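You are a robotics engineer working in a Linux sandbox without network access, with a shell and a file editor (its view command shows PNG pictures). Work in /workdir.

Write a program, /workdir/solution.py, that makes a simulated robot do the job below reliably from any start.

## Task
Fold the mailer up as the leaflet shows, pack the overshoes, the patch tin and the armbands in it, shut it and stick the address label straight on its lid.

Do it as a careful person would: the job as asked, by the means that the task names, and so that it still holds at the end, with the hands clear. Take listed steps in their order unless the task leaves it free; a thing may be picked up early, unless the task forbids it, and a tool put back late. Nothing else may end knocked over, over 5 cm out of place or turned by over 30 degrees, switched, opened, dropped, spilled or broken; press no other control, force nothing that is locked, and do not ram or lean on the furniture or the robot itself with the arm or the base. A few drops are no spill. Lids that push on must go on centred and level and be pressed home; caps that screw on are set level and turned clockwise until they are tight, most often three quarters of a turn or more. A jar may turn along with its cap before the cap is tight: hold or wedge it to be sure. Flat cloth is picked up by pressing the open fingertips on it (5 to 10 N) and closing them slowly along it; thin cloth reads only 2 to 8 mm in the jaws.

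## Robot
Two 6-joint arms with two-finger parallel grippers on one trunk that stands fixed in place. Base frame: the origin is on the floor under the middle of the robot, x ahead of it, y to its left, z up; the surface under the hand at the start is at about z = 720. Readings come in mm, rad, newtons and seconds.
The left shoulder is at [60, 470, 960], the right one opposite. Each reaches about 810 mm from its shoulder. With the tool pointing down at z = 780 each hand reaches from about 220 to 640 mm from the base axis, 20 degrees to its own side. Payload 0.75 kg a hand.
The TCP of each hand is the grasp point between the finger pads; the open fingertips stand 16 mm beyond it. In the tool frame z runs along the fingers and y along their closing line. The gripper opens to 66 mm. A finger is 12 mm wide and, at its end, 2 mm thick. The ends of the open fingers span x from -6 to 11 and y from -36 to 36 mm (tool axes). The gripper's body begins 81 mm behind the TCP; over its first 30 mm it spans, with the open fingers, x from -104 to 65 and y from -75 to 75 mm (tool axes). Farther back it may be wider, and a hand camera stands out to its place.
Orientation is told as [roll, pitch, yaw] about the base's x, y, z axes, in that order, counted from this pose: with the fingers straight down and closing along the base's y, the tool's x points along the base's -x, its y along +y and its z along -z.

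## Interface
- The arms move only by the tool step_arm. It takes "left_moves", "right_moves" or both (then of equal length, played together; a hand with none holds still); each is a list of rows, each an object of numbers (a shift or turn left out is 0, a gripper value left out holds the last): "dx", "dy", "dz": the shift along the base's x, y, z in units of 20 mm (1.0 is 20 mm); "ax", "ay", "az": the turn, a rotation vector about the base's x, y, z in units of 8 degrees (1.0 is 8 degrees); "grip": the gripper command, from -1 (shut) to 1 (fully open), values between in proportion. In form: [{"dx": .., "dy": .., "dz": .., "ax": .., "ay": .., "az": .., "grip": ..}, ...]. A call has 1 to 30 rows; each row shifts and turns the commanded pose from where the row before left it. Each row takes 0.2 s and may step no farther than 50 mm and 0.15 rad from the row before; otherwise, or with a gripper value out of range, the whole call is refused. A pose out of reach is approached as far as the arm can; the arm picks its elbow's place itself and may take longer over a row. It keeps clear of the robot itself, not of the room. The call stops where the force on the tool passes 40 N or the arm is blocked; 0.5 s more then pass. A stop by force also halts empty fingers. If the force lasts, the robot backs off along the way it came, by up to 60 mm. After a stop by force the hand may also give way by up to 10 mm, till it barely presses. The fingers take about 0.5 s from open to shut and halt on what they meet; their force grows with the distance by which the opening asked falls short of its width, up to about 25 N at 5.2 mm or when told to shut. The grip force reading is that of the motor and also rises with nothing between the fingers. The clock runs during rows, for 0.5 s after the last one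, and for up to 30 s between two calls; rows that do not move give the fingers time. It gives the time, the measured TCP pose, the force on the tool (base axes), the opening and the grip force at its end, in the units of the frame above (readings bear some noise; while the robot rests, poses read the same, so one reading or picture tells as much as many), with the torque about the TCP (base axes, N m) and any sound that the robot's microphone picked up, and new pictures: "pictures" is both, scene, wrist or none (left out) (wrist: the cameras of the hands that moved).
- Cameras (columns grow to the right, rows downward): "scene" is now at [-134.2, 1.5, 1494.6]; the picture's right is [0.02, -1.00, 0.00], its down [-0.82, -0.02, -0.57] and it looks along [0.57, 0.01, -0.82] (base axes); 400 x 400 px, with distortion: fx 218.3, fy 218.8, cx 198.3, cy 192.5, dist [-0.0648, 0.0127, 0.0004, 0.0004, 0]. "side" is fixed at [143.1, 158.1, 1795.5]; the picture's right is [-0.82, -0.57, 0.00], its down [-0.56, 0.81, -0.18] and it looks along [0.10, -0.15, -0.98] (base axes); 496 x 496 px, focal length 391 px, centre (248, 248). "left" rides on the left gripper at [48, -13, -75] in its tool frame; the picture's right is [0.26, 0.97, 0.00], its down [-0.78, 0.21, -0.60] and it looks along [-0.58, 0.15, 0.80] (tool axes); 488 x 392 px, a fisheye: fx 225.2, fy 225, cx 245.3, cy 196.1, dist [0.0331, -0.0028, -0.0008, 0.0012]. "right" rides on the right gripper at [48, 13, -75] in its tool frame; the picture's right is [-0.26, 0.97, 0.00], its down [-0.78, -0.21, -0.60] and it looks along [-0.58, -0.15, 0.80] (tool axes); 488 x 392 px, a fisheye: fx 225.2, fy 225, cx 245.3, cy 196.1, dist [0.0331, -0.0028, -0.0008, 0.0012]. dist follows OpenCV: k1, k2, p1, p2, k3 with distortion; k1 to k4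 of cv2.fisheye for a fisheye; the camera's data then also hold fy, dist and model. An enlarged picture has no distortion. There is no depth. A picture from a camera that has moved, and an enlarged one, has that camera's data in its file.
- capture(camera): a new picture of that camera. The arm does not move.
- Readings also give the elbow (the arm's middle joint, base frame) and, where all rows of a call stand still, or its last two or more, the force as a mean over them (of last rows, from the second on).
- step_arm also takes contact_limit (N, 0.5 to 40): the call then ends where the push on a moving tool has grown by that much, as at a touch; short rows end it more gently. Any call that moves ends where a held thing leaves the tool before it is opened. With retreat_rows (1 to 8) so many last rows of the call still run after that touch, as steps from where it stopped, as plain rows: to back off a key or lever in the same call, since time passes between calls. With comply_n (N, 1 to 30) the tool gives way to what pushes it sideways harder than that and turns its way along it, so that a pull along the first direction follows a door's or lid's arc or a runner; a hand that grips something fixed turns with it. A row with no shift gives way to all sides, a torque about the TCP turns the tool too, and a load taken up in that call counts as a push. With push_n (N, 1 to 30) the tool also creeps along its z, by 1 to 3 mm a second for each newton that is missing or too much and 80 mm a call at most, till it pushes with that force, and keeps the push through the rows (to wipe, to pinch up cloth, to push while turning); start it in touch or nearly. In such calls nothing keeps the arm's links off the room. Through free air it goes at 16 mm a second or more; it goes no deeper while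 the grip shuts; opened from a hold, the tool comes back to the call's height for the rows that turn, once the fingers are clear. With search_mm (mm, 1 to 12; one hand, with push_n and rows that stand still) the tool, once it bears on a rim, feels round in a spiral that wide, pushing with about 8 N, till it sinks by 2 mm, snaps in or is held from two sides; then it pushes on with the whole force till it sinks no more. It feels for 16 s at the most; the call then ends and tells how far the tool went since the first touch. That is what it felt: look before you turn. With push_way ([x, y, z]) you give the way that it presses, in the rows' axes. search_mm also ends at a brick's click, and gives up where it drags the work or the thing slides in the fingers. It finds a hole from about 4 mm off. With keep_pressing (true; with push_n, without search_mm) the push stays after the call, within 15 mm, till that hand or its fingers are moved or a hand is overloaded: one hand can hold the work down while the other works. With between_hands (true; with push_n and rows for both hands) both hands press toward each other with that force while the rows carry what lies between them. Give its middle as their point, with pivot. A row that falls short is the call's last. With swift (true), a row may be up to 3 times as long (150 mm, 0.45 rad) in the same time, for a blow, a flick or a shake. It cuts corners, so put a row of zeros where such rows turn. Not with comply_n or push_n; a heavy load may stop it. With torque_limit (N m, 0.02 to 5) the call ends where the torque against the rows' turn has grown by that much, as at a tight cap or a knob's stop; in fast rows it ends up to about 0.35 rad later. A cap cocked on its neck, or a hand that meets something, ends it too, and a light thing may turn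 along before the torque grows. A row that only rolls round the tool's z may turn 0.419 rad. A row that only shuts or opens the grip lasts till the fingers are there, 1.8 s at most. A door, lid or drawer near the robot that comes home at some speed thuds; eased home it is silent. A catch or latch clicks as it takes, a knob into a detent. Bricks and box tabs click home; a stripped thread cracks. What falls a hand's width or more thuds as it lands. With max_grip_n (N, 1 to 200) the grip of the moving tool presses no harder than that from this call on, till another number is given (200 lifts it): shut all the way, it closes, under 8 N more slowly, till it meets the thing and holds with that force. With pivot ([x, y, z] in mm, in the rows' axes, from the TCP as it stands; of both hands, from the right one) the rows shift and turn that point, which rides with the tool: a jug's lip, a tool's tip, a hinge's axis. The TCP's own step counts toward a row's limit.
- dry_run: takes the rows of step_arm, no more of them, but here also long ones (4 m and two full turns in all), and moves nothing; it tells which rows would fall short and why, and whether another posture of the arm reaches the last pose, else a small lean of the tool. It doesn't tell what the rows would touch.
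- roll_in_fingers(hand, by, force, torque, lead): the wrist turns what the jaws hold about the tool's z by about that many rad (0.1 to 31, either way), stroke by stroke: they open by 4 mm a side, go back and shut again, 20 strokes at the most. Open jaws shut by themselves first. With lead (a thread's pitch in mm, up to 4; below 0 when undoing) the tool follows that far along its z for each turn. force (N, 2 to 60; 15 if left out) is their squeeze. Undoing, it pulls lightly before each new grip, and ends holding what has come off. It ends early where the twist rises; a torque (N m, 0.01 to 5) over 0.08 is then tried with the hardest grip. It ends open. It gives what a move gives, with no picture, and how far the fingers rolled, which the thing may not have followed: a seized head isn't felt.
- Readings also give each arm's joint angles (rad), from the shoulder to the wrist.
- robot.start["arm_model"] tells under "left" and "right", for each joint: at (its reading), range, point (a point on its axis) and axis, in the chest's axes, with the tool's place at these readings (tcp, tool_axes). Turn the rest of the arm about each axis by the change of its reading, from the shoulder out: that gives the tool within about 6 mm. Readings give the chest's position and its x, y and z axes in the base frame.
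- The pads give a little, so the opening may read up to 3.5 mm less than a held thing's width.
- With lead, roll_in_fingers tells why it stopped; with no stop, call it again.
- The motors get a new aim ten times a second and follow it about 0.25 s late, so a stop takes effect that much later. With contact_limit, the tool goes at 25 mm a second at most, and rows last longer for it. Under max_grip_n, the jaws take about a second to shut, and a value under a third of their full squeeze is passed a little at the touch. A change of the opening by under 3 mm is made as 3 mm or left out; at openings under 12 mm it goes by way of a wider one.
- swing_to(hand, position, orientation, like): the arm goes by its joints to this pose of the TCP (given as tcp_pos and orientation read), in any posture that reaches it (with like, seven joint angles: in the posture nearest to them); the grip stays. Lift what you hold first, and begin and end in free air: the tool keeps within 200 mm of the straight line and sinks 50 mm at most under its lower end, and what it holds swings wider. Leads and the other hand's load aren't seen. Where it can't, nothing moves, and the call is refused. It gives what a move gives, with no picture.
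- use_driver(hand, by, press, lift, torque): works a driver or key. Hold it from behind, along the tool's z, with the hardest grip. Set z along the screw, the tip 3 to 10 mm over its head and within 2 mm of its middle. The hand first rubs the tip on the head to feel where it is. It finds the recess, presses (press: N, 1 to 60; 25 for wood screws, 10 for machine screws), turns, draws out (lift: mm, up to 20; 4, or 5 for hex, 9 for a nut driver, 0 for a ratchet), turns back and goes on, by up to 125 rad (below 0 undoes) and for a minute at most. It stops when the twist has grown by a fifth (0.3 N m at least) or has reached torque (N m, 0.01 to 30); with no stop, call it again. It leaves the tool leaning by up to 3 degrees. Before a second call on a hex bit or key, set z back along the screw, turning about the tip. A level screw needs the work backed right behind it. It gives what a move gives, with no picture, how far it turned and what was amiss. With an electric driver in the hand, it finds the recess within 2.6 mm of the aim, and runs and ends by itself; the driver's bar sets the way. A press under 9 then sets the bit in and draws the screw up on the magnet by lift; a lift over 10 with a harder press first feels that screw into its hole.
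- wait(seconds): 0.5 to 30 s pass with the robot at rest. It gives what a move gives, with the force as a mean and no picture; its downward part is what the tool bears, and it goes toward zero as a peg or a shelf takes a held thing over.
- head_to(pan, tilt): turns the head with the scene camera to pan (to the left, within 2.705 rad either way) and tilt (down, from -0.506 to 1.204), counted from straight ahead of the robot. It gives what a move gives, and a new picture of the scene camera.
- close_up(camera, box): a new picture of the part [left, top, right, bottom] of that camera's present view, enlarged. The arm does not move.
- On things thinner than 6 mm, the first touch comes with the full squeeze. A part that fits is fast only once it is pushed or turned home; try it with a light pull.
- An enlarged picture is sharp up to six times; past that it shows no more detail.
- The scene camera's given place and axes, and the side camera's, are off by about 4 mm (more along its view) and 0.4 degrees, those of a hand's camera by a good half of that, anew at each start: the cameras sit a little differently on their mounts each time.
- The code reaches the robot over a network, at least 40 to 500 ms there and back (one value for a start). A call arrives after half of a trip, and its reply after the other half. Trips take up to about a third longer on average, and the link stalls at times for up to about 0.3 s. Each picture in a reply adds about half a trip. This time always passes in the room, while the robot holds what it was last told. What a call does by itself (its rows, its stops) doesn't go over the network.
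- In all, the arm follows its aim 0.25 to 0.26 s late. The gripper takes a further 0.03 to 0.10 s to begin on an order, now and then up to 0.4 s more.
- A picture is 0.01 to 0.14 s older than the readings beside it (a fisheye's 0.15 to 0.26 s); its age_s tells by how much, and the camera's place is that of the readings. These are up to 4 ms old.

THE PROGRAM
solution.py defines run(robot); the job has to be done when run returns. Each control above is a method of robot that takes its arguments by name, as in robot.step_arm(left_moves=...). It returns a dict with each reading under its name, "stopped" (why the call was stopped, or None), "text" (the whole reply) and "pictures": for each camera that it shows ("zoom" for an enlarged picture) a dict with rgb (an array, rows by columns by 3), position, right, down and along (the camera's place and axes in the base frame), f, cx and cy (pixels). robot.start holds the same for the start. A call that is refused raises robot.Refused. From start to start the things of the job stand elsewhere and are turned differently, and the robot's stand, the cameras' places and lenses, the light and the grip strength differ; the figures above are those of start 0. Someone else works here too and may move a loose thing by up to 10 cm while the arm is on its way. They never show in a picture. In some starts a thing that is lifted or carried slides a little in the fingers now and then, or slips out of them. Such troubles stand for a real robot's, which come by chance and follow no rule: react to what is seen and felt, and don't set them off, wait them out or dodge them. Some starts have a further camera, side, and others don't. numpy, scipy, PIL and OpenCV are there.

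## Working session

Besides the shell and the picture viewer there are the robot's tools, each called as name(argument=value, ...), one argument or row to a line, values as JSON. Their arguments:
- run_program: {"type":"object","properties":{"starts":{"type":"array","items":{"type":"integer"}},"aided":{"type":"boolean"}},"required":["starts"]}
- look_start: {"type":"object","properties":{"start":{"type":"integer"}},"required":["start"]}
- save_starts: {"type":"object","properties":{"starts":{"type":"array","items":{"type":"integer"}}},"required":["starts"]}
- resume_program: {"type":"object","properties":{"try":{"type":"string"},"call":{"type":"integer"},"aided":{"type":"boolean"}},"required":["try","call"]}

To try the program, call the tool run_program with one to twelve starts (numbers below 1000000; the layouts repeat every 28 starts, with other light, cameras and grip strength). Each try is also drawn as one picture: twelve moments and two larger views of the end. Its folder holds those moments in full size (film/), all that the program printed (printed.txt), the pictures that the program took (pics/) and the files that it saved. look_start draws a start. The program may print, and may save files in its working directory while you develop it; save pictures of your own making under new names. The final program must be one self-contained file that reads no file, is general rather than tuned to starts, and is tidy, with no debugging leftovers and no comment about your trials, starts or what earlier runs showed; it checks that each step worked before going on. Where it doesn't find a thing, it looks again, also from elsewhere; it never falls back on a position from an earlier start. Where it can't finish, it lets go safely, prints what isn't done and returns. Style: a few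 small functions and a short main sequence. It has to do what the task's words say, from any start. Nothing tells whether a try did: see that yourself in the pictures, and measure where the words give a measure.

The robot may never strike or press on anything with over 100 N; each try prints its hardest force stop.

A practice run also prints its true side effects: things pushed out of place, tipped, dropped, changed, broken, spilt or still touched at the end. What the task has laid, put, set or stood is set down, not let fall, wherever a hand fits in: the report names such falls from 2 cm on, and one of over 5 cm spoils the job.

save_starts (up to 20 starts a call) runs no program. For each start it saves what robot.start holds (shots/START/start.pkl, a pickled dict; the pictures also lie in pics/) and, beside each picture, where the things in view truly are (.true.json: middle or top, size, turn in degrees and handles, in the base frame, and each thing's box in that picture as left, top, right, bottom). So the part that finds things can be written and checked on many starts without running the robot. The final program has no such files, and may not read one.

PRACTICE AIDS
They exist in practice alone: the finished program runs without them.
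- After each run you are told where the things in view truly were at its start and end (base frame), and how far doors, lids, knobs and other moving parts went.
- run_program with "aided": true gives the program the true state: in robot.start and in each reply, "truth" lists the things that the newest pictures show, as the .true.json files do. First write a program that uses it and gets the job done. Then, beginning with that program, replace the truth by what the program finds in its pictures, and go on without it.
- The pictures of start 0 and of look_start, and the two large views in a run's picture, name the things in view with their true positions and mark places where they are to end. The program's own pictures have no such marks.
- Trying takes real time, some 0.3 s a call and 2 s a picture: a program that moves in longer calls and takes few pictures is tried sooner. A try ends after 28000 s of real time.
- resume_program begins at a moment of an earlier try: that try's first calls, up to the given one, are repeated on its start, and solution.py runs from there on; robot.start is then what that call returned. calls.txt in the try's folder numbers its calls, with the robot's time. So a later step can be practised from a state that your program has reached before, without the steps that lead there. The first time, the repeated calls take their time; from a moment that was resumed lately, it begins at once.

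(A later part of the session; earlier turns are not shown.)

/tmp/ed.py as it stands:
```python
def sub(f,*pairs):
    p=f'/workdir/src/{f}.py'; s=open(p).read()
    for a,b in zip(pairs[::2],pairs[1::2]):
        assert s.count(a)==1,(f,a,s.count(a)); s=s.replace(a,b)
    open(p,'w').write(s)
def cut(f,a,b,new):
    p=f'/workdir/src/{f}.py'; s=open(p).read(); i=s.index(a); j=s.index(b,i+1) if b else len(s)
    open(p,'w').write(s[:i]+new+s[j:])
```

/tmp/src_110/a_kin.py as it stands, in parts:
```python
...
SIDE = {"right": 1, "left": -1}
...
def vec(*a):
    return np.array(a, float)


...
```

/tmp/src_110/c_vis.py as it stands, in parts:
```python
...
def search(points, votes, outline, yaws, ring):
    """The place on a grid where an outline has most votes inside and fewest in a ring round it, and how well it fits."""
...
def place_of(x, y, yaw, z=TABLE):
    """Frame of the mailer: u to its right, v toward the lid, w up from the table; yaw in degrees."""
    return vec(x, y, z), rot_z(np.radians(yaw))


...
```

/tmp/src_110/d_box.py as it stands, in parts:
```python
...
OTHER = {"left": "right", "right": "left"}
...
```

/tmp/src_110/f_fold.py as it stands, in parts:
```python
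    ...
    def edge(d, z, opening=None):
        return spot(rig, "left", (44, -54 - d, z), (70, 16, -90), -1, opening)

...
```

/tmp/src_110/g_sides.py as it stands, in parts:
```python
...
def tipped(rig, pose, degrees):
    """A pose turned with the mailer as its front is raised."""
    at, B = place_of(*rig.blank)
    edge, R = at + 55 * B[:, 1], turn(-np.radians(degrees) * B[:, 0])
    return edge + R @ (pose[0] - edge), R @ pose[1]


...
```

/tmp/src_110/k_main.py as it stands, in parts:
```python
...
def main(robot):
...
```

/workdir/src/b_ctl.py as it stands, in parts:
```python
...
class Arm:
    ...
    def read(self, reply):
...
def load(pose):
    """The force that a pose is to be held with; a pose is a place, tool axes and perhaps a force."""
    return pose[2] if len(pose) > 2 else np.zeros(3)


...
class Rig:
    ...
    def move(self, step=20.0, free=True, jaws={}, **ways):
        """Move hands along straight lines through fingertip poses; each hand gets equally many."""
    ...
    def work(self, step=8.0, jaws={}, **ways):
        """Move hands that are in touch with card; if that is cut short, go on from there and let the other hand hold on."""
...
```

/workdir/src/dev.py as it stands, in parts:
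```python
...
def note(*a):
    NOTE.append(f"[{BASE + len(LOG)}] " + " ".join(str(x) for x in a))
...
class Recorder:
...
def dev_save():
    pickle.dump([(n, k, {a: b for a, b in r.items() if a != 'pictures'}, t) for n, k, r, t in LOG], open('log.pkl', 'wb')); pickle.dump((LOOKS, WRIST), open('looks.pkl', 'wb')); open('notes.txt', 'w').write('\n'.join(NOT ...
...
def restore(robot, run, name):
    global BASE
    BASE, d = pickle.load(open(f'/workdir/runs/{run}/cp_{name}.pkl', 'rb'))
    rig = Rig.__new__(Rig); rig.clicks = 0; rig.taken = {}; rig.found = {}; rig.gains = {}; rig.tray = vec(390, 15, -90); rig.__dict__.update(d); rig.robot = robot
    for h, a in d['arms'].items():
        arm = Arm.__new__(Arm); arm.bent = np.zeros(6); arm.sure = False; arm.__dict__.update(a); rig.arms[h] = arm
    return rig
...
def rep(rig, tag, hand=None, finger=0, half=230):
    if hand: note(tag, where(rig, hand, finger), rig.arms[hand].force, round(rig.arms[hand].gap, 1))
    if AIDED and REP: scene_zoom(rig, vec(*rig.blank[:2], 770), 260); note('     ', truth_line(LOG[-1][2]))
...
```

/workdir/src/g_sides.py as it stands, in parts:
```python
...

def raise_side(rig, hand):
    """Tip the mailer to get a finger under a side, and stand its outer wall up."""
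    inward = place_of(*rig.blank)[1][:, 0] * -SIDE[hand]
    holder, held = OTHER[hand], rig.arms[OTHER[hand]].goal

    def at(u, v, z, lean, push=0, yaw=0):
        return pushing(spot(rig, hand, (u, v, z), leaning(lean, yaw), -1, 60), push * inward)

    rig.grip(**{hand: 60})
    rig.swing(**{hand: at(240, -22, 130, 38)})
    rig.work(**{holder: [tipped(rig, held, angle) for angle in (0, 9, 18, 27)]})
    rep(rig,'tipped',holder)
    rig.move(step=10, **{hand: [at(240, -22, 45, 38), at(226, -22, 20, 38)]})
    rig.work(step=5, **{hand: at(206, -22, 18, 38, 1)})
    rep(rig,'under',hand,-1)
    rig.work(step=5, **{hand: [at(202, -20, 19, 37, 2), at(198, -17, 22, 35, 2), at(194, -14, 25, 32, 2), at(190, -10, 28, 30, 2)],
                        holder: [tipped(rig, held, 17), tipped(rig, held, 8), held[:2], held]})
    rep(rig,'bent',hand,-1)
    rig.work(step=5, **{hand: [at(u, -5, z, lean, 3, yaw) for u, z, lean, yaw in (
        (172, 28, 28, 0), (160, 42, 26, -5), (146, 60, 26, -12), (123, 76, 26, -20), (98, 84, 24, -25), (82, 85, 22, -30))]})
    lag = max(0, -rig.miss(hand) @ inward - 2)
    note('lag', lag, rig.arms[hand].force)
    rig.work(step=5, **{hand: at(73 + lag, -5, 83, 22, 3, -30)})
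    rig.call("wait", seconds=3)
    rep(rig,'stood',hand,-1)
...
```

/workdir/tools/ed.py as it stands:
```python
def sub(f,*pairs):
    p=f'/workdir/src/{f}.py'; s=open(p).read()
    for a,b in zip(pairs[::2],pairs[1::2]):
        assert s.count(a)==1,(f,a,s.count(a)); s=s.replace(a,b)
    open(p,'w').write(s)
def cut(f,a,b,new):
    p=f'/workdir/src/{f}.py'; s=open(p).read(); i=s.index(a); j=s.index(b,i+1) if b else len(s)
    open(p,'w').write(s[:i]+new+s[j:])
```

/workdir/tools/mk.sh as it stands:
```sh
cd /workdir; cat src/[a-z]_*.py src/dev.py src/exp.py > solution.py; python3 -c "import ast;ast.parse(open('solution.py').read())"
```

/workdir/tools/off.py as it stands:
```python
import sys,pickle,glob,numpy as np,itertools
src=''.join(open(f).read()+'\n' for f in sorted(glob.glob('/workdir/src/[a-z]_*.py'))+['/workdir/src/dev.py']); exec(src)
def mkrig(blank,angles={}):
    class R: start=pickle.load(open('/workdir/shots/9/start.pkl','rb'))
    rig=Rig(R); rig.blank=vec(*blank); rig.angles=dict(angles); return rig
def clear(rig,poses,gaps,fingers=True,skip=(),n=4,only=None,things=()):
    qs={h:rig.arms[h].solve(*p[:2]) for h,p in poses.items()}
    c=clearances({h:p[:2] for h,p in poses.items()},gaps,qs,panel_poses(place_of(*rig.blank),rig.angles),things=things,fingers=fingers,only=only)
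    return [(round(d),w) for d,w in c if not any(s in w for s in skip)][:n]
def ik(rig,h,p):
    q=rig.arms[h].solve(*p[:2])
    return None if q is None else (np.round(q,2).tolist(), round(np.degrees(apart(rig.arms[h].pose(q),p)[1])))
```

resume_program(
  try="114_start2023",
  call=229,
  aided=true,
)

```text
start 2023: the program ran to its end; ended at 541 s after 4 calls; force stops 0; side effects: mailer is still touched; mailer front is still touched; mailer left side is still touched; picture: runs/118_start2023/film.png
truly, at the start (base frame, mm): mailer middle [360.0, 132.0, 721.0], turned -77.0 degrees; overshoes middle [592.0, 469.0, 737.0], turned -24.0 degrees; mailer inside top [364.0, 133.0, 723.0], turned -77.0 degrees; patch tin middle [495.0, 495.0, 737.0], turned -108.0 degrees; armbands middle [424.0, 528.0, 737.0], turned -103.0 degrees; address label middle [379.0, -217.0, 795.0], turned -87.0 degrees; mailer right front ear middle [305.0, 2.0, 721.0], turned to -0.0 degrees (shut 90.0, open 0.0); mailer front wall middle [277.0, 112.0, 721.0], turned to 0.0 degrees (shut 90.0, open 0.0); mailer right outer wall middle [389.0, 10.0, 721.0], turned to -0.0 degrees (shut 90.0, open 0.0); mailer right wall top middle [397.0, -24.0, 721.0], turned to 0.0 degrees (shut 90.0, open 0.0); mailer right inner wall middle [405.0, -57.0, 721.0], turned to 0.0 degrees (shut 90.0, open 0.0); mailer right back ear middle [469.0, 41.0, 721.0], turned to 0.0 degrees (shut 90.0, open 0.0); mailer left inner wall middle [315.0, 321.0, 721.0], turned to 0.0 degrees (shut 90.0, open 0.0); mailer left front ear middle [252.0, 223.0, 721.0], turned to -0.0 degrees (shut 90.0, open 0.0); mailer back wall middle [444.0, 152.0, 721.0], turned to -0.0 degrees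 (shut 90.0, open 0.0); mailer left wall top middle [323.0, 287.0, 721.0], turned to 0.0 degrees (shut 90.0, open 0.0)
truly, at the end (base frame, mm): mailer middle [396.0, 88.0, 750.0], turned -93.0 degrees; overshoes middle [592.0, 469.0, 737.0], turned -24.0 degrees; mailer inside top [400.0, 87.0, 750.0], turned -93.0 degrees; patch tin middle [495.0, 495.0, 737.0], turned -108.0 degrees; armbands middle [424.0, 528.0, 737.0], turned -103.0 degrees; address label middle [379.0, -217.0, 795.0], turned -87.0 degrees; mailer front wall middle [361.0, 88.0, 804.0], turned to 85.1 degrees (shut 90.0, open 0.0); mailer left inner wall middle [407.0, 281.0, 757.0], turned to 0.3 degrees (shut 90.0, open 0.0); mailer left wall top middle [405.0, 247.0, 755.0], turned to 0.4 degrees (shut 90.0, open 0.0); mailer right front ear middle [354.0, -26.0, 800.0], turned to 0.2 degrees (shut 90.0, open 0.0); mailer left outer wall middle [403.0, 212.0, 754.0], turned to 0.4 degrees (shut 90.0, open 0.0); mailer right outer wall middle [390.0, -37.0, 747.0], turned to 2.1 degrees (shut 90.0, open 0.0); mailer right back ear middle [441.0, -6.0, 760.0], turned to 88.8 degrees (shut 90.0, open 0.0); mailer left front ear middle [387.0, 174.0, 796.0], turned to 96.1 degrees (shut 90.0, open 0.0); mailer right wall top middle [389.0, -72.0, 747.0], turned to 0.1 degrees (shut 90.0, open 0.0); mailer back wall middle [465.0, 84.0, 749.0], turned to 77.1 degrees (shut 90.0, open 0.0)
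truly, parts that move: mailer right front ear turns from 90 (shut) to 0 (open) degrees: -0 at the start, -0 to 0.4 on the way, 0.2 at the end; mailer front wall turns from 90 (shut) to 0 (open) degrees: 0 at the start, 0 to 88.2 on the way, 85.1 at the end; mailer right outer wall turns from 90 (shut) to 0 (open) degrees: -0 at the start, -0 to 2.1 on the way, 2.1 at the end; mailer right wall top turns from 90 (shut) to 0 (open) degrees: 0 at the start, 0 to 0.6 on the way, 0.1 at the end; mailer right inner wall turns from 90 (shut) to 0 (open) degrees: 0 at the start, -0.2 to 0.1 on the way, 0.1 at the end; mailer right back ear turns from 90 (shut) to 0 (open) degrees: 0 at the start, -5.9 to 152.3 on the way, 88.8 at the end; mailer left inner wall turns from 90 (shut) to 0 (open) degrees: 0 at the start, 0 to 0.4 on the way, 0.3 at the end; mailer left front ear turns from 90 (shut) to 0 (open) degrees: -0 at the start, -0 to 163.8 on the way, 96.1 at the end
[] frwa=85 Louwa=1 Rouwa=2 Rbaea=89 Lfrea=96 bawa=77 mailer@[396.0, 88.0, 750.0],-93.0,28
{'right': ([-8.7, -11.2, 1.1], [358.4, 35.6, 797.0], 2.0), 'left': ([-8.3, 5.6, 6.9], [362.1, 283.9, 770.9], 59.3)}
frwa=85 Louwa=1 Rouwa=2 Rbaea=89 Lfrea=96 bawa=77 mailer@[396.0, 88.0, 750.0],-93.0,28
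```

```bash
cd /workdir && python3 tools/mont.py /tmp/m.png 2 480 $(ls runs/118_start2023/pics/*.png | tail -4 | head -2); grep -n "def take_front_wall" -A32 src/f_fold.py | cut -d- -f2-;  grep -n "^def spot" -A14 src/*.py | cut -d- -f3-
```

```text
213:def take_front_wall(rig, hand):
    """Straddle the front wall and shut the jaws, so that they stand it upright and hold the mailer by it."""
    def inner_tip(v, z, opening):
        return spot(rig, hand, (36, v, z), (90, 14, -90), 1, opening)

    rig.grip(**{hand: 66})
    approach(rig, lambda: {hand: inner_tip(-40, 110, 66)})
    rig.move(**{hand: [inner_tip(-40, 60, 66), inner_tip(-42, 12, 66)]})
    rig.work(step=5, **{hand: pressing(inner_tip(-44, 4, 66), 4)})
    rig.work(step=3, jaws={hand: 12}, **{hand: pressing(inner_tip(-49, 4, 12), 4)})
    pinch(rig, hand, "front wall")
    rig.work(step=5, **{hand: pressing(inner_tip(-52.5, 4, 3), 10)})
    rig.angles["front"] = 90
    rep(rig,'taken',hand)


def carry(rig, hand, place, newtons):
    """Slide the mailer to a place with the hand that holds it, unless it is there already, and press it down."""
    def error():
        return np.max(np.abs(place - rig.blank) / [12, 10, 3])

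    for _ in range(3):
        if error() > 1:
            way = taken_along(rig, rig.arms[hand].goal, [rig.blank, *route(rig, place)])
            rig.work(**{hand: [pressing(pose, 1) for pose in way] + [pressing(way[-1], newtons)]})
            rig.blank = place
        look(rig)
        if error() <= 1:
            return
    if error() > 2:
        raise Trouble("the mailer cannot be slid into place")


src/d_box.py:52:def spot(rig, hand, point, aim, finger=0, opening=None):
    """Fingertip pose at a point of the mailer, told as for the right hand and mirrored for the left.

    aim is as for tool(), with the lid's direction as azimuth 0; finger (1 or -1) puts that finger's inner edge there."""
    s, (at, B) = SIDE[hand], place_of(*rig.blank)
    R = aim if np.ndim(aim) == 2 else tool(*aim)
    R = rot_z(np.radians(rig.blank[2] + 90)) @ (R if s == 1 else MIRROR @ R @ MIRROR)
    opening = rig.arms[hand].opening if opening is None else opening
    return at + B @ (vec(*point) * [s, 1, 1]) - R[:, 1] * s * finger * opening / 2, R


def arc(radius, angle, behind=0.0):
    """Distance from a crease and height of a point on a panel that has been raised by an angle."""
    a = np.radians(angle)
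    return radius * np.cos(a) + behind * np.sin(a), MID + radius * np.sin(a) - behind * np.cos(a)
```

View /tmp/m.png

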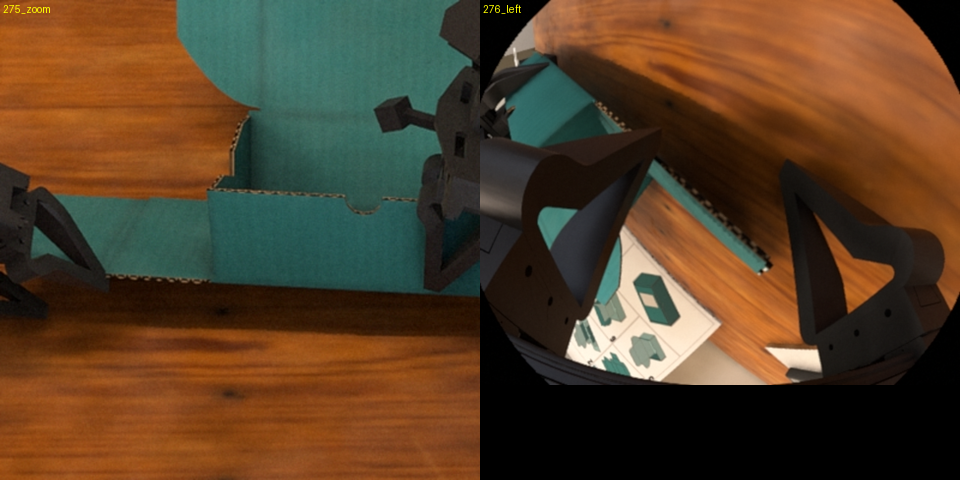

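```bash
cd /workdir
cat > /tmp/tip.py <<'E'
exec(open('/workdir/tools/off.py').read())
import re
rows={'left':[],'right':[]}
for d in sorted(glob.glob('/workdir/runs/10[78]*')+glob.glob('/workdir/runs/11[25]*')):
    L=pickle.load(open(d+'/log.pkl','rb')); N=open(d+'/notes.txt').read().split('\n')
    rig=restore(None,d.split('/')[-1],'s4'); k=0
    for i,l in enumerate(N):
        m=re.match(r'\[(\d+)\] tipped',l)
        if not m: continue
        see=next(x for x in N[i:] if 'SEE raise_side' in x or 'AGAIN' in x)
        if 'AGAIN' in see: continue
        hand='left' if 'left outer' in see else 'right'; H=OTHER[hand]; c=int(m[1])
        prev=next(x for x in N[i::-1] if 'SEE' in x); rig.blank=vec(*map(float,re.search(r'\[([^\]]*)\] moved',prev)[1].split()))
        pose=lambda c: rig.arms[H].pose(np.delete(np.array(L[c-1][2][H+'_joint angles']),2))
        (p0,R0),(p1,R1)=pose(c-1),pose(c+1)
        at,B=place_of(*rig.blank); P=at+B@vec(SIDE[hand]*215,-20,0)
        real=p1+R1@R0.T@(P-p0); nom=tipped(rig,(P,np.eye(3)),27)[0]
        mv=list(map(float,re.search(r'moved \[(.*?)\]',see)[1].split()))
        rows[hand].append((d.split('start')[1],*(B.T@(real-nom)).round(),rig.blank[1],mv[0],mv[2]))
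for h,v in rows.items():
    print(h); 
    for r in sorted(v,key=lambda r:r[2])[::2]+[x for x in v if x[0]=='2023']: print('  ',r[0],np.array(r[1:]))
E
python3 /tmp/tip.py
```

```text
left
   142 [-3. -0.  2.  1.  2. -1.]
   1001 [ -2.   1.   0. -28.   4.  -1.]
   1000 [ -3.   2.  -1. -69.   3.  -0.]
   148 [-3.  3. -3.  5.  4. -2.]
   1002 [-4.  3.  1. 57.  4. -1.]
   1006 [-6.  3.  5.  0.  3. -0.]
   143 [ -5.   5.   7. -94.   4.  -2.]
   1010 [-5.  5.  6. -1.  4. -1.]
   144 [-1.  6. -3. 35.  9. -2.]
   1007 [ 1.  6.  2. 76.  7. -4.]
   1009 [-6.  6.  4. 72.  3. -0.]
   1003 [-2.  8. -0. 55.  7. -2.]
   147 [-2. 16. 21. 86.  9. -5.]
   2023 [-4. 18. 17. 86.  8. -4.]
right
   2023 [ -1.   0.   1. 100.   1.   2.]
   151 [1. 1. 1. 5. 1. 1.]
   1002 [ 2.  1. -2. 66.  4.  3.]
   1010 [-1.  2. -1. 24.  2.  2.]
   147 [  2.   3.  -3. 104.   2.   2.]
   1008 [-1.  3. -5. 63.  2.  1.]
   2016 [-0.  3.  0. 58.  0.  3.]
   1006 [-0.  4.  1. 64.  4.  3.]
   144 [ -0.   5.   0. 140.   0.   2.]
   1003 [ -1.   5.   2. 138.   3.   2.]
   185 [ -4.   6.  -4. 100.   2.   1.]
   143 [ 3.  7.  3. 17.  4.  2.]
   1001 [ 0.  7. -0. -3.  4.  1.]
   2023 [ -1.   0.   1. 100.   1.   2.]
```

```bash
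cd /workdir && python3 - <<'E'
exec(open('/workdir/tools/ed.py').read())
sub('g_sides','''def raise_side(rig, hand):''','''def astray(rig, hand, level):
    """How far the end of a side is from where tipping should have taken it, going by the holding hand's pose before and now."""
    at, B = place_of(*rig.blank)
    end, (p, R) = at + B @ vec(215 * SIDE[hand], -20, 0), rig.arms[OTHER[hand]].pose()
    return B.T @ (p + R @ level[1].T @ (end - level[0]) - tipped(rig, (end, B), 27)[0]) * [SIDE[hand], 1, 1]


def raise_side(rig, hand):''',
'''    rig.work(**{holder: [tipped(rig, held, angle) for angle in (0, 9, 18, 27)]})
    rep(rig,'tipped',holder)
    rig.move(step=10, **{hand: [at(240, -22, 45, 38), at(226, -22, 20, 38)]})
    rig.work(step=5, **{hand: at(206, -22, 18, 38, 1)})
''','''    level = rig.arms[holder].pose()
    rig.work(**{holder: [tipped(rig, held, angle) for angle in (0, 9, 18, 27)]})
    rep(rig,'tipped',holder)
    off = astray(rig, hand, level); note('astray', off)
    rig.move(step=10, **{hand: [at(*(off + (240, -22, 45)), 38), at(*(off + (226, -22, 20)), 38)]})
    rig.work(step=5, **{hand: at(*(off + (206, -22, 18)), 38, 1)})
''',
'''    rig.work(step=5, **{hand: [at(202, -20, 19, 37, 2), at(198, -17, 22, 35, 2), at(194, -14, 25, 32, 2), at(190, -10, 28, 30, 2)],
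''','''    rig.work(step=5, **{hand: [at(*(0.5 * off + (202, -20, 19)), 37, 2), at(*(0.2 * off + (198, -17, 22)), 35, 2),
                               at(194, -14, 25, 32, 2), at(190, -10, 28, 30, 2)],
''')
E
cat > src/exp.py <<'E'
def run(robot):
    global STEPS
    STEPS = STEPS[:6]
    try: main(Recorder(robot))
    finally: dev_save()
E
sh tools/mk.sh
```

```text
(no output)
```

run_program(
  starts=[2023,147,2051,2079],
)

```text
start 2023: the program ran to its end; ended at 841 s after 349 calls; force stops 0; side effects: none; picture: runs/119_start2023/film.png
truly, at the start (base frame, mm): mailer middle [360.0, 132.0, 721.0], turned -77.0 degrees; overshoes middle [592.0, 469.0, 737.0], turned -24.0 degrees; mailer inside top [364.0, 133.0, 723.0], turned -77.0 degrees; patch tin middle [495.0, 495.0, 737.0], turned -108.0 degrees; armbands middle [424.0, 528.0, 737.0], turned -103.0 degrees; address label middle [379.0, -217.0, 795.0], turned -87.0 degrees; mailer right front ear middle [305.0, 2.0, 721.0], turned to -0.0 degrees (shut 90.0, open 0.0); mailer front wall middle [277.0, 112.0, 721.0], turned to 0.0 degrees (shut 90.0, open 0.0); mailer right outer wall middle [389.0, 10.0, 721.0], turned to -0.0 degrees (shut 90.0, open 0.0); mailer right wall top middle [397.0, -24.0, 721.0], turned to 0.0 degrees (shut 90.0, open 0.0); mailer right inner wall middle [405.0, -57.0, 721.0], turned to 0.0 degrees (shut 90.0, open 0.0); mailer right back ear middle [469.0, 41.0, 721.0], turned to 0.0 degrees (shut 90.0, open 0.0); mailer left inner wall middle [315.0, 321.0, 721.0], turned to 0.0 degrees (shut 90.0, open 0.0); mailer left front ear middle [252.0, 223.0, 721.0], turned to -0.0 degrees (shut 90.0, open 0.0); mailer back wall middle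 [444.0, 152.0, 721.0], turned to -0.0 degrees (shut 90.0, open 0.0); mailer left wall top middle [323.0, 287.0, 721.0], turned to 0.0 degrees (shut 90.0, open 0.0)
truly, at the end (base frame, mm): mailer middle [390.0, 60.0, 721.0], turned -91.0 degrees; overshoes middle [592.0, 469.0, 737.0], turned -24.0 degrees; mailer inside top [394.0, 60.0, 723.0], turned -91.0 degrees; patch tin middle [495.0, 495.0, 737.0], turned -108.0 degrees; armbands middle [424.0, 528.0, 737.0], turned -103.0 degrees; address label middle [379.0, -217.0, 795.0], turned -87.0 degrees; small order board middle [511.0, 495.0, 724.0], turned -108.0 degrees; label feeder middle [421.0, -215.0, 757.0], turned -87.0 degrees; mailer left lid wing middle [447.0, 164.0, 837.0], turned to 2.4 degrees (shut 90.0, open 0.0)
truly, parts that move: mailer right front ear turns from 90 (shut) to 0 (open) degrees: -0 at the start, -0 to 161 on the way, 89.5 at the end; mailer front wall turns from 90 (shut) to 0 (open) degrees: 0 at the start, 0 to 89.9 on the way, 89.9 at the end; mailer right outer wall turns from 90 (shut) to 0 (open) degrees: -0 at the start, -0.2 to 90.6 on the way, 89.6 at the end; mailer right wall top turns from 90 (shut) to 0 (open) degrees: 0 at the start, 0 to 98.9 on the way, 80.1 at the end; mailer right inner wall turns from 90 (shut) to 0 (open) degrees: 0 at the start, -0.1 to 110 on the way, 99.2 at the end; mailer right back ear turns from 90 (shut) to 0 (open) degrees: 0 at the start, -3.7 to 151.6 on the way, 89.5 at the end; mailer left inner wall turns from 90 (shut) to 0 (open) degrees: 0 at the start, 0 to 110.3 on the way, 99.3 at the end; mailer left front ear turns from 90 (shut) to 0 (open) degrees: -0 at the start, -0 to 159.9 on the way, 89.5 at the end
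The mailer is folded, packed, shut and labelled.

start 147: the program ran to its end; ended at 763 s after 365 calls; force stops 1, the hardest at 40 N; side effects: none; picture: runs/119_start147/film.png
truly, at the start (base frame, mm): mailer middle [360.0, 132.0, 721.0], turned -77.0 degrees; overshoes middle [592.0, 469.0, 737.0], turned -24.0 degrees; mailer inside top [364.0, 133.0, 723.0], turned -77.0 degrees; patch tin middle [495.0, 495.0, 737.0], turned -108.0 degrees; armbands middle [424.0, 528.0, 737.0], turned -103.0 degrees; address label middle [379.0, -217.0, 795.0], turned -87.0 degrees; mailer right front ear middle [305.0, 2.0, 721.0], turned to -0.0 degrees (shut 90.0, open 0.0); mailer front wall middle [277.0, 112.0, 721.0], turned to 0.0 degrees (shut 90.0, open 0.0); mailer right outer wall middle [389.0, 10.0, 721.0], turned to -0.0 degrees (shut 90.0, open 0.0); mailer right wall top middle [397.0, -24.0, 721.0], turned to 0.0 degrees (shut 90.0, open 0.0); mailer right inner wall middle [405.0, -57.0, 721.0], turned to 0.0 degrees (shut 90.0, open 0.0); mailer right back ear middle [469.0, 41.0, 721.0], turned to 0.0 degrees (shut 90.0, open 0.0); mailer back wall middle [444.0, 152.0, 721.0], turned to -0.0 degrees (shut 90.0, open 0.0); mailer left front ear middle [252.0, 223.0, 721.0], turned to -0.0 degrees (shut 90.0, open 0.0); label feeder middle [421.0, -214.0, 757.0], turned -87.0 degrees; mailer left outer wall middle [331.0, 253.0, 721.0], turned to -0.0 degrees (shut 90.0, open 0.0)
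truly, at the end (base frame, mm): mailer middle [388.0, 61.0, 721.0], turned -91.0 degrees; overshoes middle [592.0, 469.0, 737.0], turned -24.0 degrees; mailer inside top [392.0, 61.0, 723.0], turned -91.0 degrees; patch tin middle [495.0, 495.0, 737.0], turned -108.0 degrees; armbands middle [424.0, 528.0, 737.0], turned -103.0 degrees; address label middle [379.0, -217.0, 795.0], turned -87.0 degrees; small order board middle [511.0, 495.0, 724.0], turned -108.0 degrees; label feeder middle [421.0, -215.0, 757.0], turned -87.0 degrees; mailer left lid wing middle [444.0, 166.0, 837.0], turned to 2.4 degrees (shut 90.0, open 0.0)
truly, parts that move: mailer right front ear turns from 90 (shut) to 0 (open) degrees: -0 at the start, -0 to 161 on the way, 89.5 at the end; mailer front wall turns from 90 (shut) to 0 (open) degrees: 0 at the start, 0 to 89.7 on the way, 89.7 at the end; mailer right outer wall turns from 90 (shut) to 0 (open) degrees: -0 at the start, -0 to 90.7 on the way, 89.6 at the end; mailer right wall top turns from 90 (shut) to 0 (open) degrees: 0 at the start, 0 to 99.4 on the way, 82.6 at the end; mailer right inner wall turns from 90 (shut) to 0 (open) degrees: 0 at the start, 0 to 98.6 on the way, 96.7 at the end; mailer right back ear turns from 90 (shut) to 0 (open) degrees: 0 at the start, -6.1 to 155.4 on the way, 89.5 at the end; mailer back wall turns from 90 (shut) to 0 (open) degrees: -0 at the start, -0 to 144.1 on the way, 89.4 at the end; mailer left front ear turns from 90 (shut) to 0 (open) degrees: -0 at the start, -0 to 156.7 on the way, 89.5 at the end
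Trying to stand the front wall up: the arm was stopped: stopped in row 1 (left hand): the force on the tool passed its limit at 40 N (the readings are from after the stop); the commanded pose is now the measured one.
The mailer is folded, packed, shut and labelled.

start 2051: the program ran to its end; ended at 764 s after 341 calls; force stops 0; side effects: none; picture: runs/119_start2051/film.png
truly, at the start (base frame, mm): mailer middle [360.0, 132.0, 721.0], turned -77.0 degrees; overshoes middle [592.0, 469.0, 737.0], turned -24.0 degrees; mailer inside top [364.0, 133.0, 723.0], turned -77.0 degrees; patch tin middle [495.0, 495.0, 737.0], turned -108.0 degrees; armbands middle [424.0, 528.0, 737.0], turned -103.0 degrees; address label middle [379.0, -217.0, 795.0], turned -87.0 degrees; mailer right front ear middle [305.0, 2.0, 721.0], turned to -0.0 degrees (shut 90.0, open 0.0); mailer front wall middle [277.0, 112.0, 721.0], turned to 0.0 degrees (shut 90.0, open 0.0); mailer right outer wall middle [389.0, 10.0, 721.0], turned to -0.0 degrees (shut 90.0, open 0.0); mailer right wall top middle [397.0, -24.0, 721.0], turned to 0.0 degrees (shut 90.0, open 0.0); mailer right inner wall middle [405.0, -57.0, 721.0], turned to 0.0 degrees (shut 90.0, open 0.0); mailer right back ear middle [469.0, 41.0, 721.0], turned to 0.0 degrees (shut 90.0, open 0.0); mailer back wall middle [444.0, 152.0, 721.0], turned to -0.0 degrees (shut 90.0, open 0.0); mailer left front ear middle [252.0, 223.0, 721.0], turned to -0.0 degrees (shut 90.0, open 0.0); label feeder middle [421.0, -214.0, 757.0], turned -87.0 degrees; mailer left outer wall middle [331.0, 253.0, 721.0], turned to -0.0 degrees (shut 90.0, open 0.0)
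truly, at the end (base frame, mm): mailer middle [391.0, 56.0, 721.0], turned -91.0 degrees; overshoes middle [592.0, 469.0, 737.0], turned -24.0 degrees; mailer inside top [395.0, 56.0, 723.0], turned -91.0 degrees; patch tin middle [495.0, 495.0, 737.0], turned -108.0 degrees; armbands middle [424.0, 528.0, 737.0], turned -103.0 degrees; address label middle [379.0, -217.0, 795.0], turned -87.0 degrees; small order board middle [511.0, 495.0, 724.0], turned -108.0 degrees; label feeder middle [421.0, -215.0, 757.0], turned -87.0 degrees; mailer left lid wing middle [446.0, 160.0, 837.0], turned to 2.4 degrees (shut 90.0, open 0.0)
truly, parts that move: mailer right front ear turns from 90 (shut) to 0 (open) degrees: -0 at the start, -0 to 159.3 on the way, 89.5 at the end; mailer front wall turns from 90 (shut) to 0 (open) degrees: 0 at the start, 0 to 90.1 on the way, 89.8 at the end; mailer right outer wall turns from 90 (shut) to 0 (open) degrees: -0 at the start, -0 to 90.7 on the way, 89.6 at the end; mailer right wall top turns from 90 (shut) to 0 (open) degrees: 0 at the start, 0 to 99.4 on the way, 82.2 at the end; mailer right inner wall turns from 90 (shut) to 0 (open) degrees: 0 at the start, -0.1 to 98.6 on the way, 97.1 at the end; mailer right back ear turns from 90 (shut) to 0 (open) degrees: 0 at the start, -7.6 to 151.1 on the way, 89.5 at the end; mailer back wall turns from 90 (shut) to 0 (open) degrees: -0 at the start, -0 to 144.7 on the way, 89.4 at the end; mailer left front ear turns from 90 (shut) to 0 (open) degrees: -0 at the start, -0 to 157.7 on the way, 89.5 at the end
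The mailer is folded, packed, shut and labelled.

start 2079: the program ran to its end; ended at 751 s after 337 calls; force stops 0; side effects: none; picture: runs/119_start2079/film.png
truly, at the start (base frame, mm): mailer middle [360.0, 132.0, 721.0], turned -77.0 degrees; overshoes middle [592.0, 469.0, 737.0], turned -24.0 degrees; mailer inside top [364.0, 133.0, 723.0], turned -77.0 degrees; patch tin middle [495.0, 495.0, 737.0], turned -108.0 degrees; armbands middle [424.0, 529.0, 737.0], turned -103.0 degrees; address label middle [379.0, -216.0, 795.0], turned -87.0 degrees; mailer right front ear middle [305.0, 2.0, 721.0], turned to -0.0 degrees (shut 90.0, open 0.0); mailer front wall middle [277.0, 112.0, 721.0], turned to 0.0 degrees (shut 90.0, open 0.0); mailer right outer wall middle [389.0, 10.0, 721.0], turned to -0.0 degrees (shut 90.0, open 0.0); mailer right wall top middle [397.0, -24.0, 721.0], turned to 0.0 degrees (shut 90.0, open 0.0); mailer right inner wall middle [405.0, -57.0, 721.0], turned to 0.0 degrees (shut 90.0, open 0.0); mailer right back ear middle [468.0, 41.0, 721.0], turned to 0.0 degrees (shut 90.0, open 0.0); mailer left front ear middle [252.0, 223.0, 721.0], turned to -0.0 degrees (shut 90.0, open 0.0); mailer back wall middle [443.0, 152.0, 721.0], turned to -0.0 degrees (shut 90.0, open 0.0); mailer left outer wall middle [331.0, 253.0, 721.0], turned to -0.0 degrees (shut 90.0, open 0.0); mailer left wall top middle [323.0, 287.0, 721.0], turned to 0.0 degrees (shut 90.0, open 0.0)
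truly, at the end (base frame, mm): mailer middle [392.0, 61.0, 721.0], turned -90.0 degrees; overshoes middle [592.0, 469.0, 737.0], turned -24.0 degrees; mailer inside top [396.0, 61.0, 723.0], turned -90.0 degrees; patch tin middle [495.0, 495.0, 737.0], turned -108.0 degrees; armbands middle [424.0, 529.0, 737.0], turned -103.0 degrees; address label middle [379.0, -217.0, 795.0], turned -87.0 degrees; small order board middle [511.0, 495.0, 724.0], turned -108.0 degrees; label feeder middle [422.0, -214.0, 757.0], turned -87.0 degrees; mailer left lid wing middle [445.0, 166.0, 837.0], turned to 2.5 degrees (shut 90.0, open 0.0)
truly, parts that move: mailer right front ear turns from 90 (shut) to 0 (open) degrees: -0 at the start, -2.5 to 158.5 on the way, 89.5 at the end; mailer front wall turns from 90 (shut) to 0 (open) degrees: 0 at the start, 0 to 89.9 on the way, 89.9 at the end; mailer right outer wall turns from 90 (shut) to 0 (open) degrees: -0 at the start, -0.1 to 90.5 on the way, 89.6 at the end; mailer right wall top turns from 90 (shut) to 0 (open) degrees: 0 at the start, 0 to 99.5 on the way, 80.5 at the end; mailer right inner wall turns from 90 (shut) to 0 (open) degrees: 0 at the start, -0.1 to 100.2 on the way, 98.8 at the end; mailer right back ear turns from 90 (shut) to 0 (open) degrees: 0 at the start, -7.5 to 150.8 on the way, 89.5 at the end; mailer left front ear turns from 90 (shut) to 0 (open) degrees: -0 at the start, -0 to 163.9 on the way, 89.5 at the end; mailer back wall turns from 90 (shut) to 0 (open) degrees: -0 at the start, -0 to 144.8 on the way, 89.2 at the end
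The mailer is folded, packed, shut and labelled.
```

```bash
cd /workdir && cp src/full.txt src/exp.py && python3 tools/final.py; md5sum solution.py; wc solution.py; tail -60 solution.py; ls runs | tail -8
```

```text
undefined: set()
unused: []
  unused local in dark_to_light {'far'}
  unused local in light_to_dark {'deep'}
2077 lines; longest 145
1f7ae1bef8bb404c5301d3ef4435ee6a  solution.py
 2076 12561 94152 solution.py
    ("press the label on", (rub_label,), ()),
    ("see that the lid stays shut", (keep_shut,), ()),
    ("see that the label is straight", (check_label,), ())]


def withdraw(rig):
    """Let go of the card and take both hands to rest, the more open one first."""
    for hand in sorted(SIDE, key=lambda hand: -rig.arms[hand].gap // 12):
        arm = rig.arms[hand]
        tip, axes = arm.pose()
        if tip[2] < TABLE + 180 or axes[2, 2] > -0.8:
            try:
                rig.work(**{hand: arm.pose()})
                if 0.8 < arm.gap < 60 and hand not in rig.taken:
                    rig.grip(**{hand: 66 if tip[2] < TABLE + 30 else max(36, arm.opening)})
                rig.work(step=10, **{hand: [shifted(backed(arm.pose(), back), vec(0, 0, up)) for back, up in ((35, 5), (50, 70))]})
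            except Trouble:
                pass
        rig.swing(**{hand: REST[hand]})


def attempt(rig, words, step, creases):
    """Do a step; if it goes wrong, let go, see how things stand and do what is left of it."""
    for again in range(4):
        try:
            if again:
                withdraw(rig)
                look(rig, *creases)
            return step[0](rig, *step[1:])
        except Trouble as why:
            print(f"Trying to {words}: {why}.")
    raise Trouble("it did not work in four tries")


def give_up(rig):
    """Put back what a hand still carries, and leave the work alone."""
    try:
        withdraw(rig)
        for hand, pose in list(rig.taken.items()):
            rig.swing(**{hand: shifted(pose, vec(0, 0, 90))})
            rig.work(**{hand: shifted(pose, vec(0, 0, 2))})
            rig.grip(**{hand: 66 if hand == "left" else 20})
            del rig.taken[hand]
            withdraw(rig)
    except Trouble as why:
        print(f"Could not withdraw: {why}.")


def run(robot):
    rig, left = Rig(robot), list(STEPS)
    try:
        survey(rig)
        while left:
            attempt(rig, *left[0])
            left.pop(0)
        withdraw(rig)
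        print("The mailer is folded, packed, shut and labelled.")
    except Exception as why:
        give_up(rig)
        print(f"Stopped: {why}. Not done: " + "; ".join(words for words, _, _ in left) + ".")
115_start2023
116_start2023
117_start2023
118_start2023
119_start147
119_start2023
119_start2051
119_start2079
```

```bash
cd /workdir && grep -hE "astray|SEE raise_side" runs/119*/notes.txt | head -40; diff /tmp/clean_114.py solution.py
```

```text
[257] astray [ 0.7 14.7 20.4]
[267] SEE raise_side [392.  81. -93.] moved [ 8. -9. -4.] err  doubt 41 left outer:48/ left top:17/ back:75/ front:84/
[323] astray [-1.1  2.8 -0.8]
[333] SEE raise_side [ 378.  103. -102.] moved [3. 3. 2.] err  doubt 19 right outer:48/ right top:21/ back:89/ front:88/
[229] astray [2.6 6.7 7.9]
[239] SEE raise_side [393.  76. -95.] moved [ 7. -6. -4.] err  doubt 49 left outer:50/ left top:13/ back:76/ front:82/
[304] astray [-0.3  1.6 -3.3]
[314] SEE raise_side [ 378.  103. -101.] moved [0. 4. 2.] err  doubt 47 right outer:48/ right top:21/ back:89/ front:88/
[228] astray [ 2.  16.1 18.3]
[238] SEE raise_side [392.  81. -93.] moved [ 9. -9. -5.] err  doubt 44 left outer:49/ left top:12/ back:76/ front:83/
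[303] astray [-1.7  4.2 -1.2]
[313] SEE raise_side [ 381.  117. -100.] moved [3. 3. 2.] err  doubt 28 right outer:49/ right top:22/ back:89/ front:88/
[228] astray [ 3.5 16.5 12.6]
[238] SEE raise_side [388.  84. -92.] moved [ 6. -5. -2.] err  doubt 50 left outer:49/ left top:21/ back:78/ front:88/
[295] astray [-0.   4.6  1.3]
[305] SEE raise_side [ 381.  112. -101.] moved [3. 2. 0.] err  doubt 32 right outer:48/ right top:23/ back:89/ front:88/
1490a1491,1497
> def astray(rig, hand, level):
>     """How far the end of a side is from where tipping should have taken it, going by the holding hand's pose before and now."""
>     at, B = place_of(*rig.blank)
>     end, (p, R) = at + B @ vec(215 * SIDE[hand], -20, 0), rig.arms[OTHER[hand]].pose()
>     return B.T @ (p + R @ level[1].T @ (end - level[0]) - tipped(rig, (end, B), 27)[0]) * [SIDE[hand], 1, 1]
> 
> 
1500a1508
>     level = rig.arms[holder].pose()
1502,1504c1510,1514
<     rig.move(step=10, **{hand: [at(240, -22, 45, 38), at(226, -22, 20, 38)]})
<     rig.work(step=5, **{hand: at(206, -22, 18, 38, 1)})
<     rig.work(step=5, **{hand: [at(202, -20, 19, 37, 2), at(198, -17, 22, 35, 2), at(194, -14, 25, 32, 2), at(190, -10, 28, 30, 2)],
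---
>     off = astray(rig, hand, level)
>     rig.move(step=10, **{hand: [at(*(off + (240, -22, 45)), 38), at(*(off + (226, -22, 20)), 38)]})
>     rig.work(step=5, **{hand: at(*(off + (206, -22, 18)), 38, 1)})
>     rig.work(step=5, **{hand: [at(*(0.5 * off + (202, -20, 19)), 37, 2), at(*(0.2 * off + (198, -17, 22)), 35, 2),
>                                at(194, -14, 25, 32, 2), at(190, -10, 28, 30, 2)],
```

```bash
cd /workdir && cp solution.py /tmp/clean_120.py && cp -r src /tmp/src_120 && grep -nE "open\(|pickle|truth|imwrite|\.save\(|DEBUG|note\(" solution.py | head
```

```text
(no output)
```

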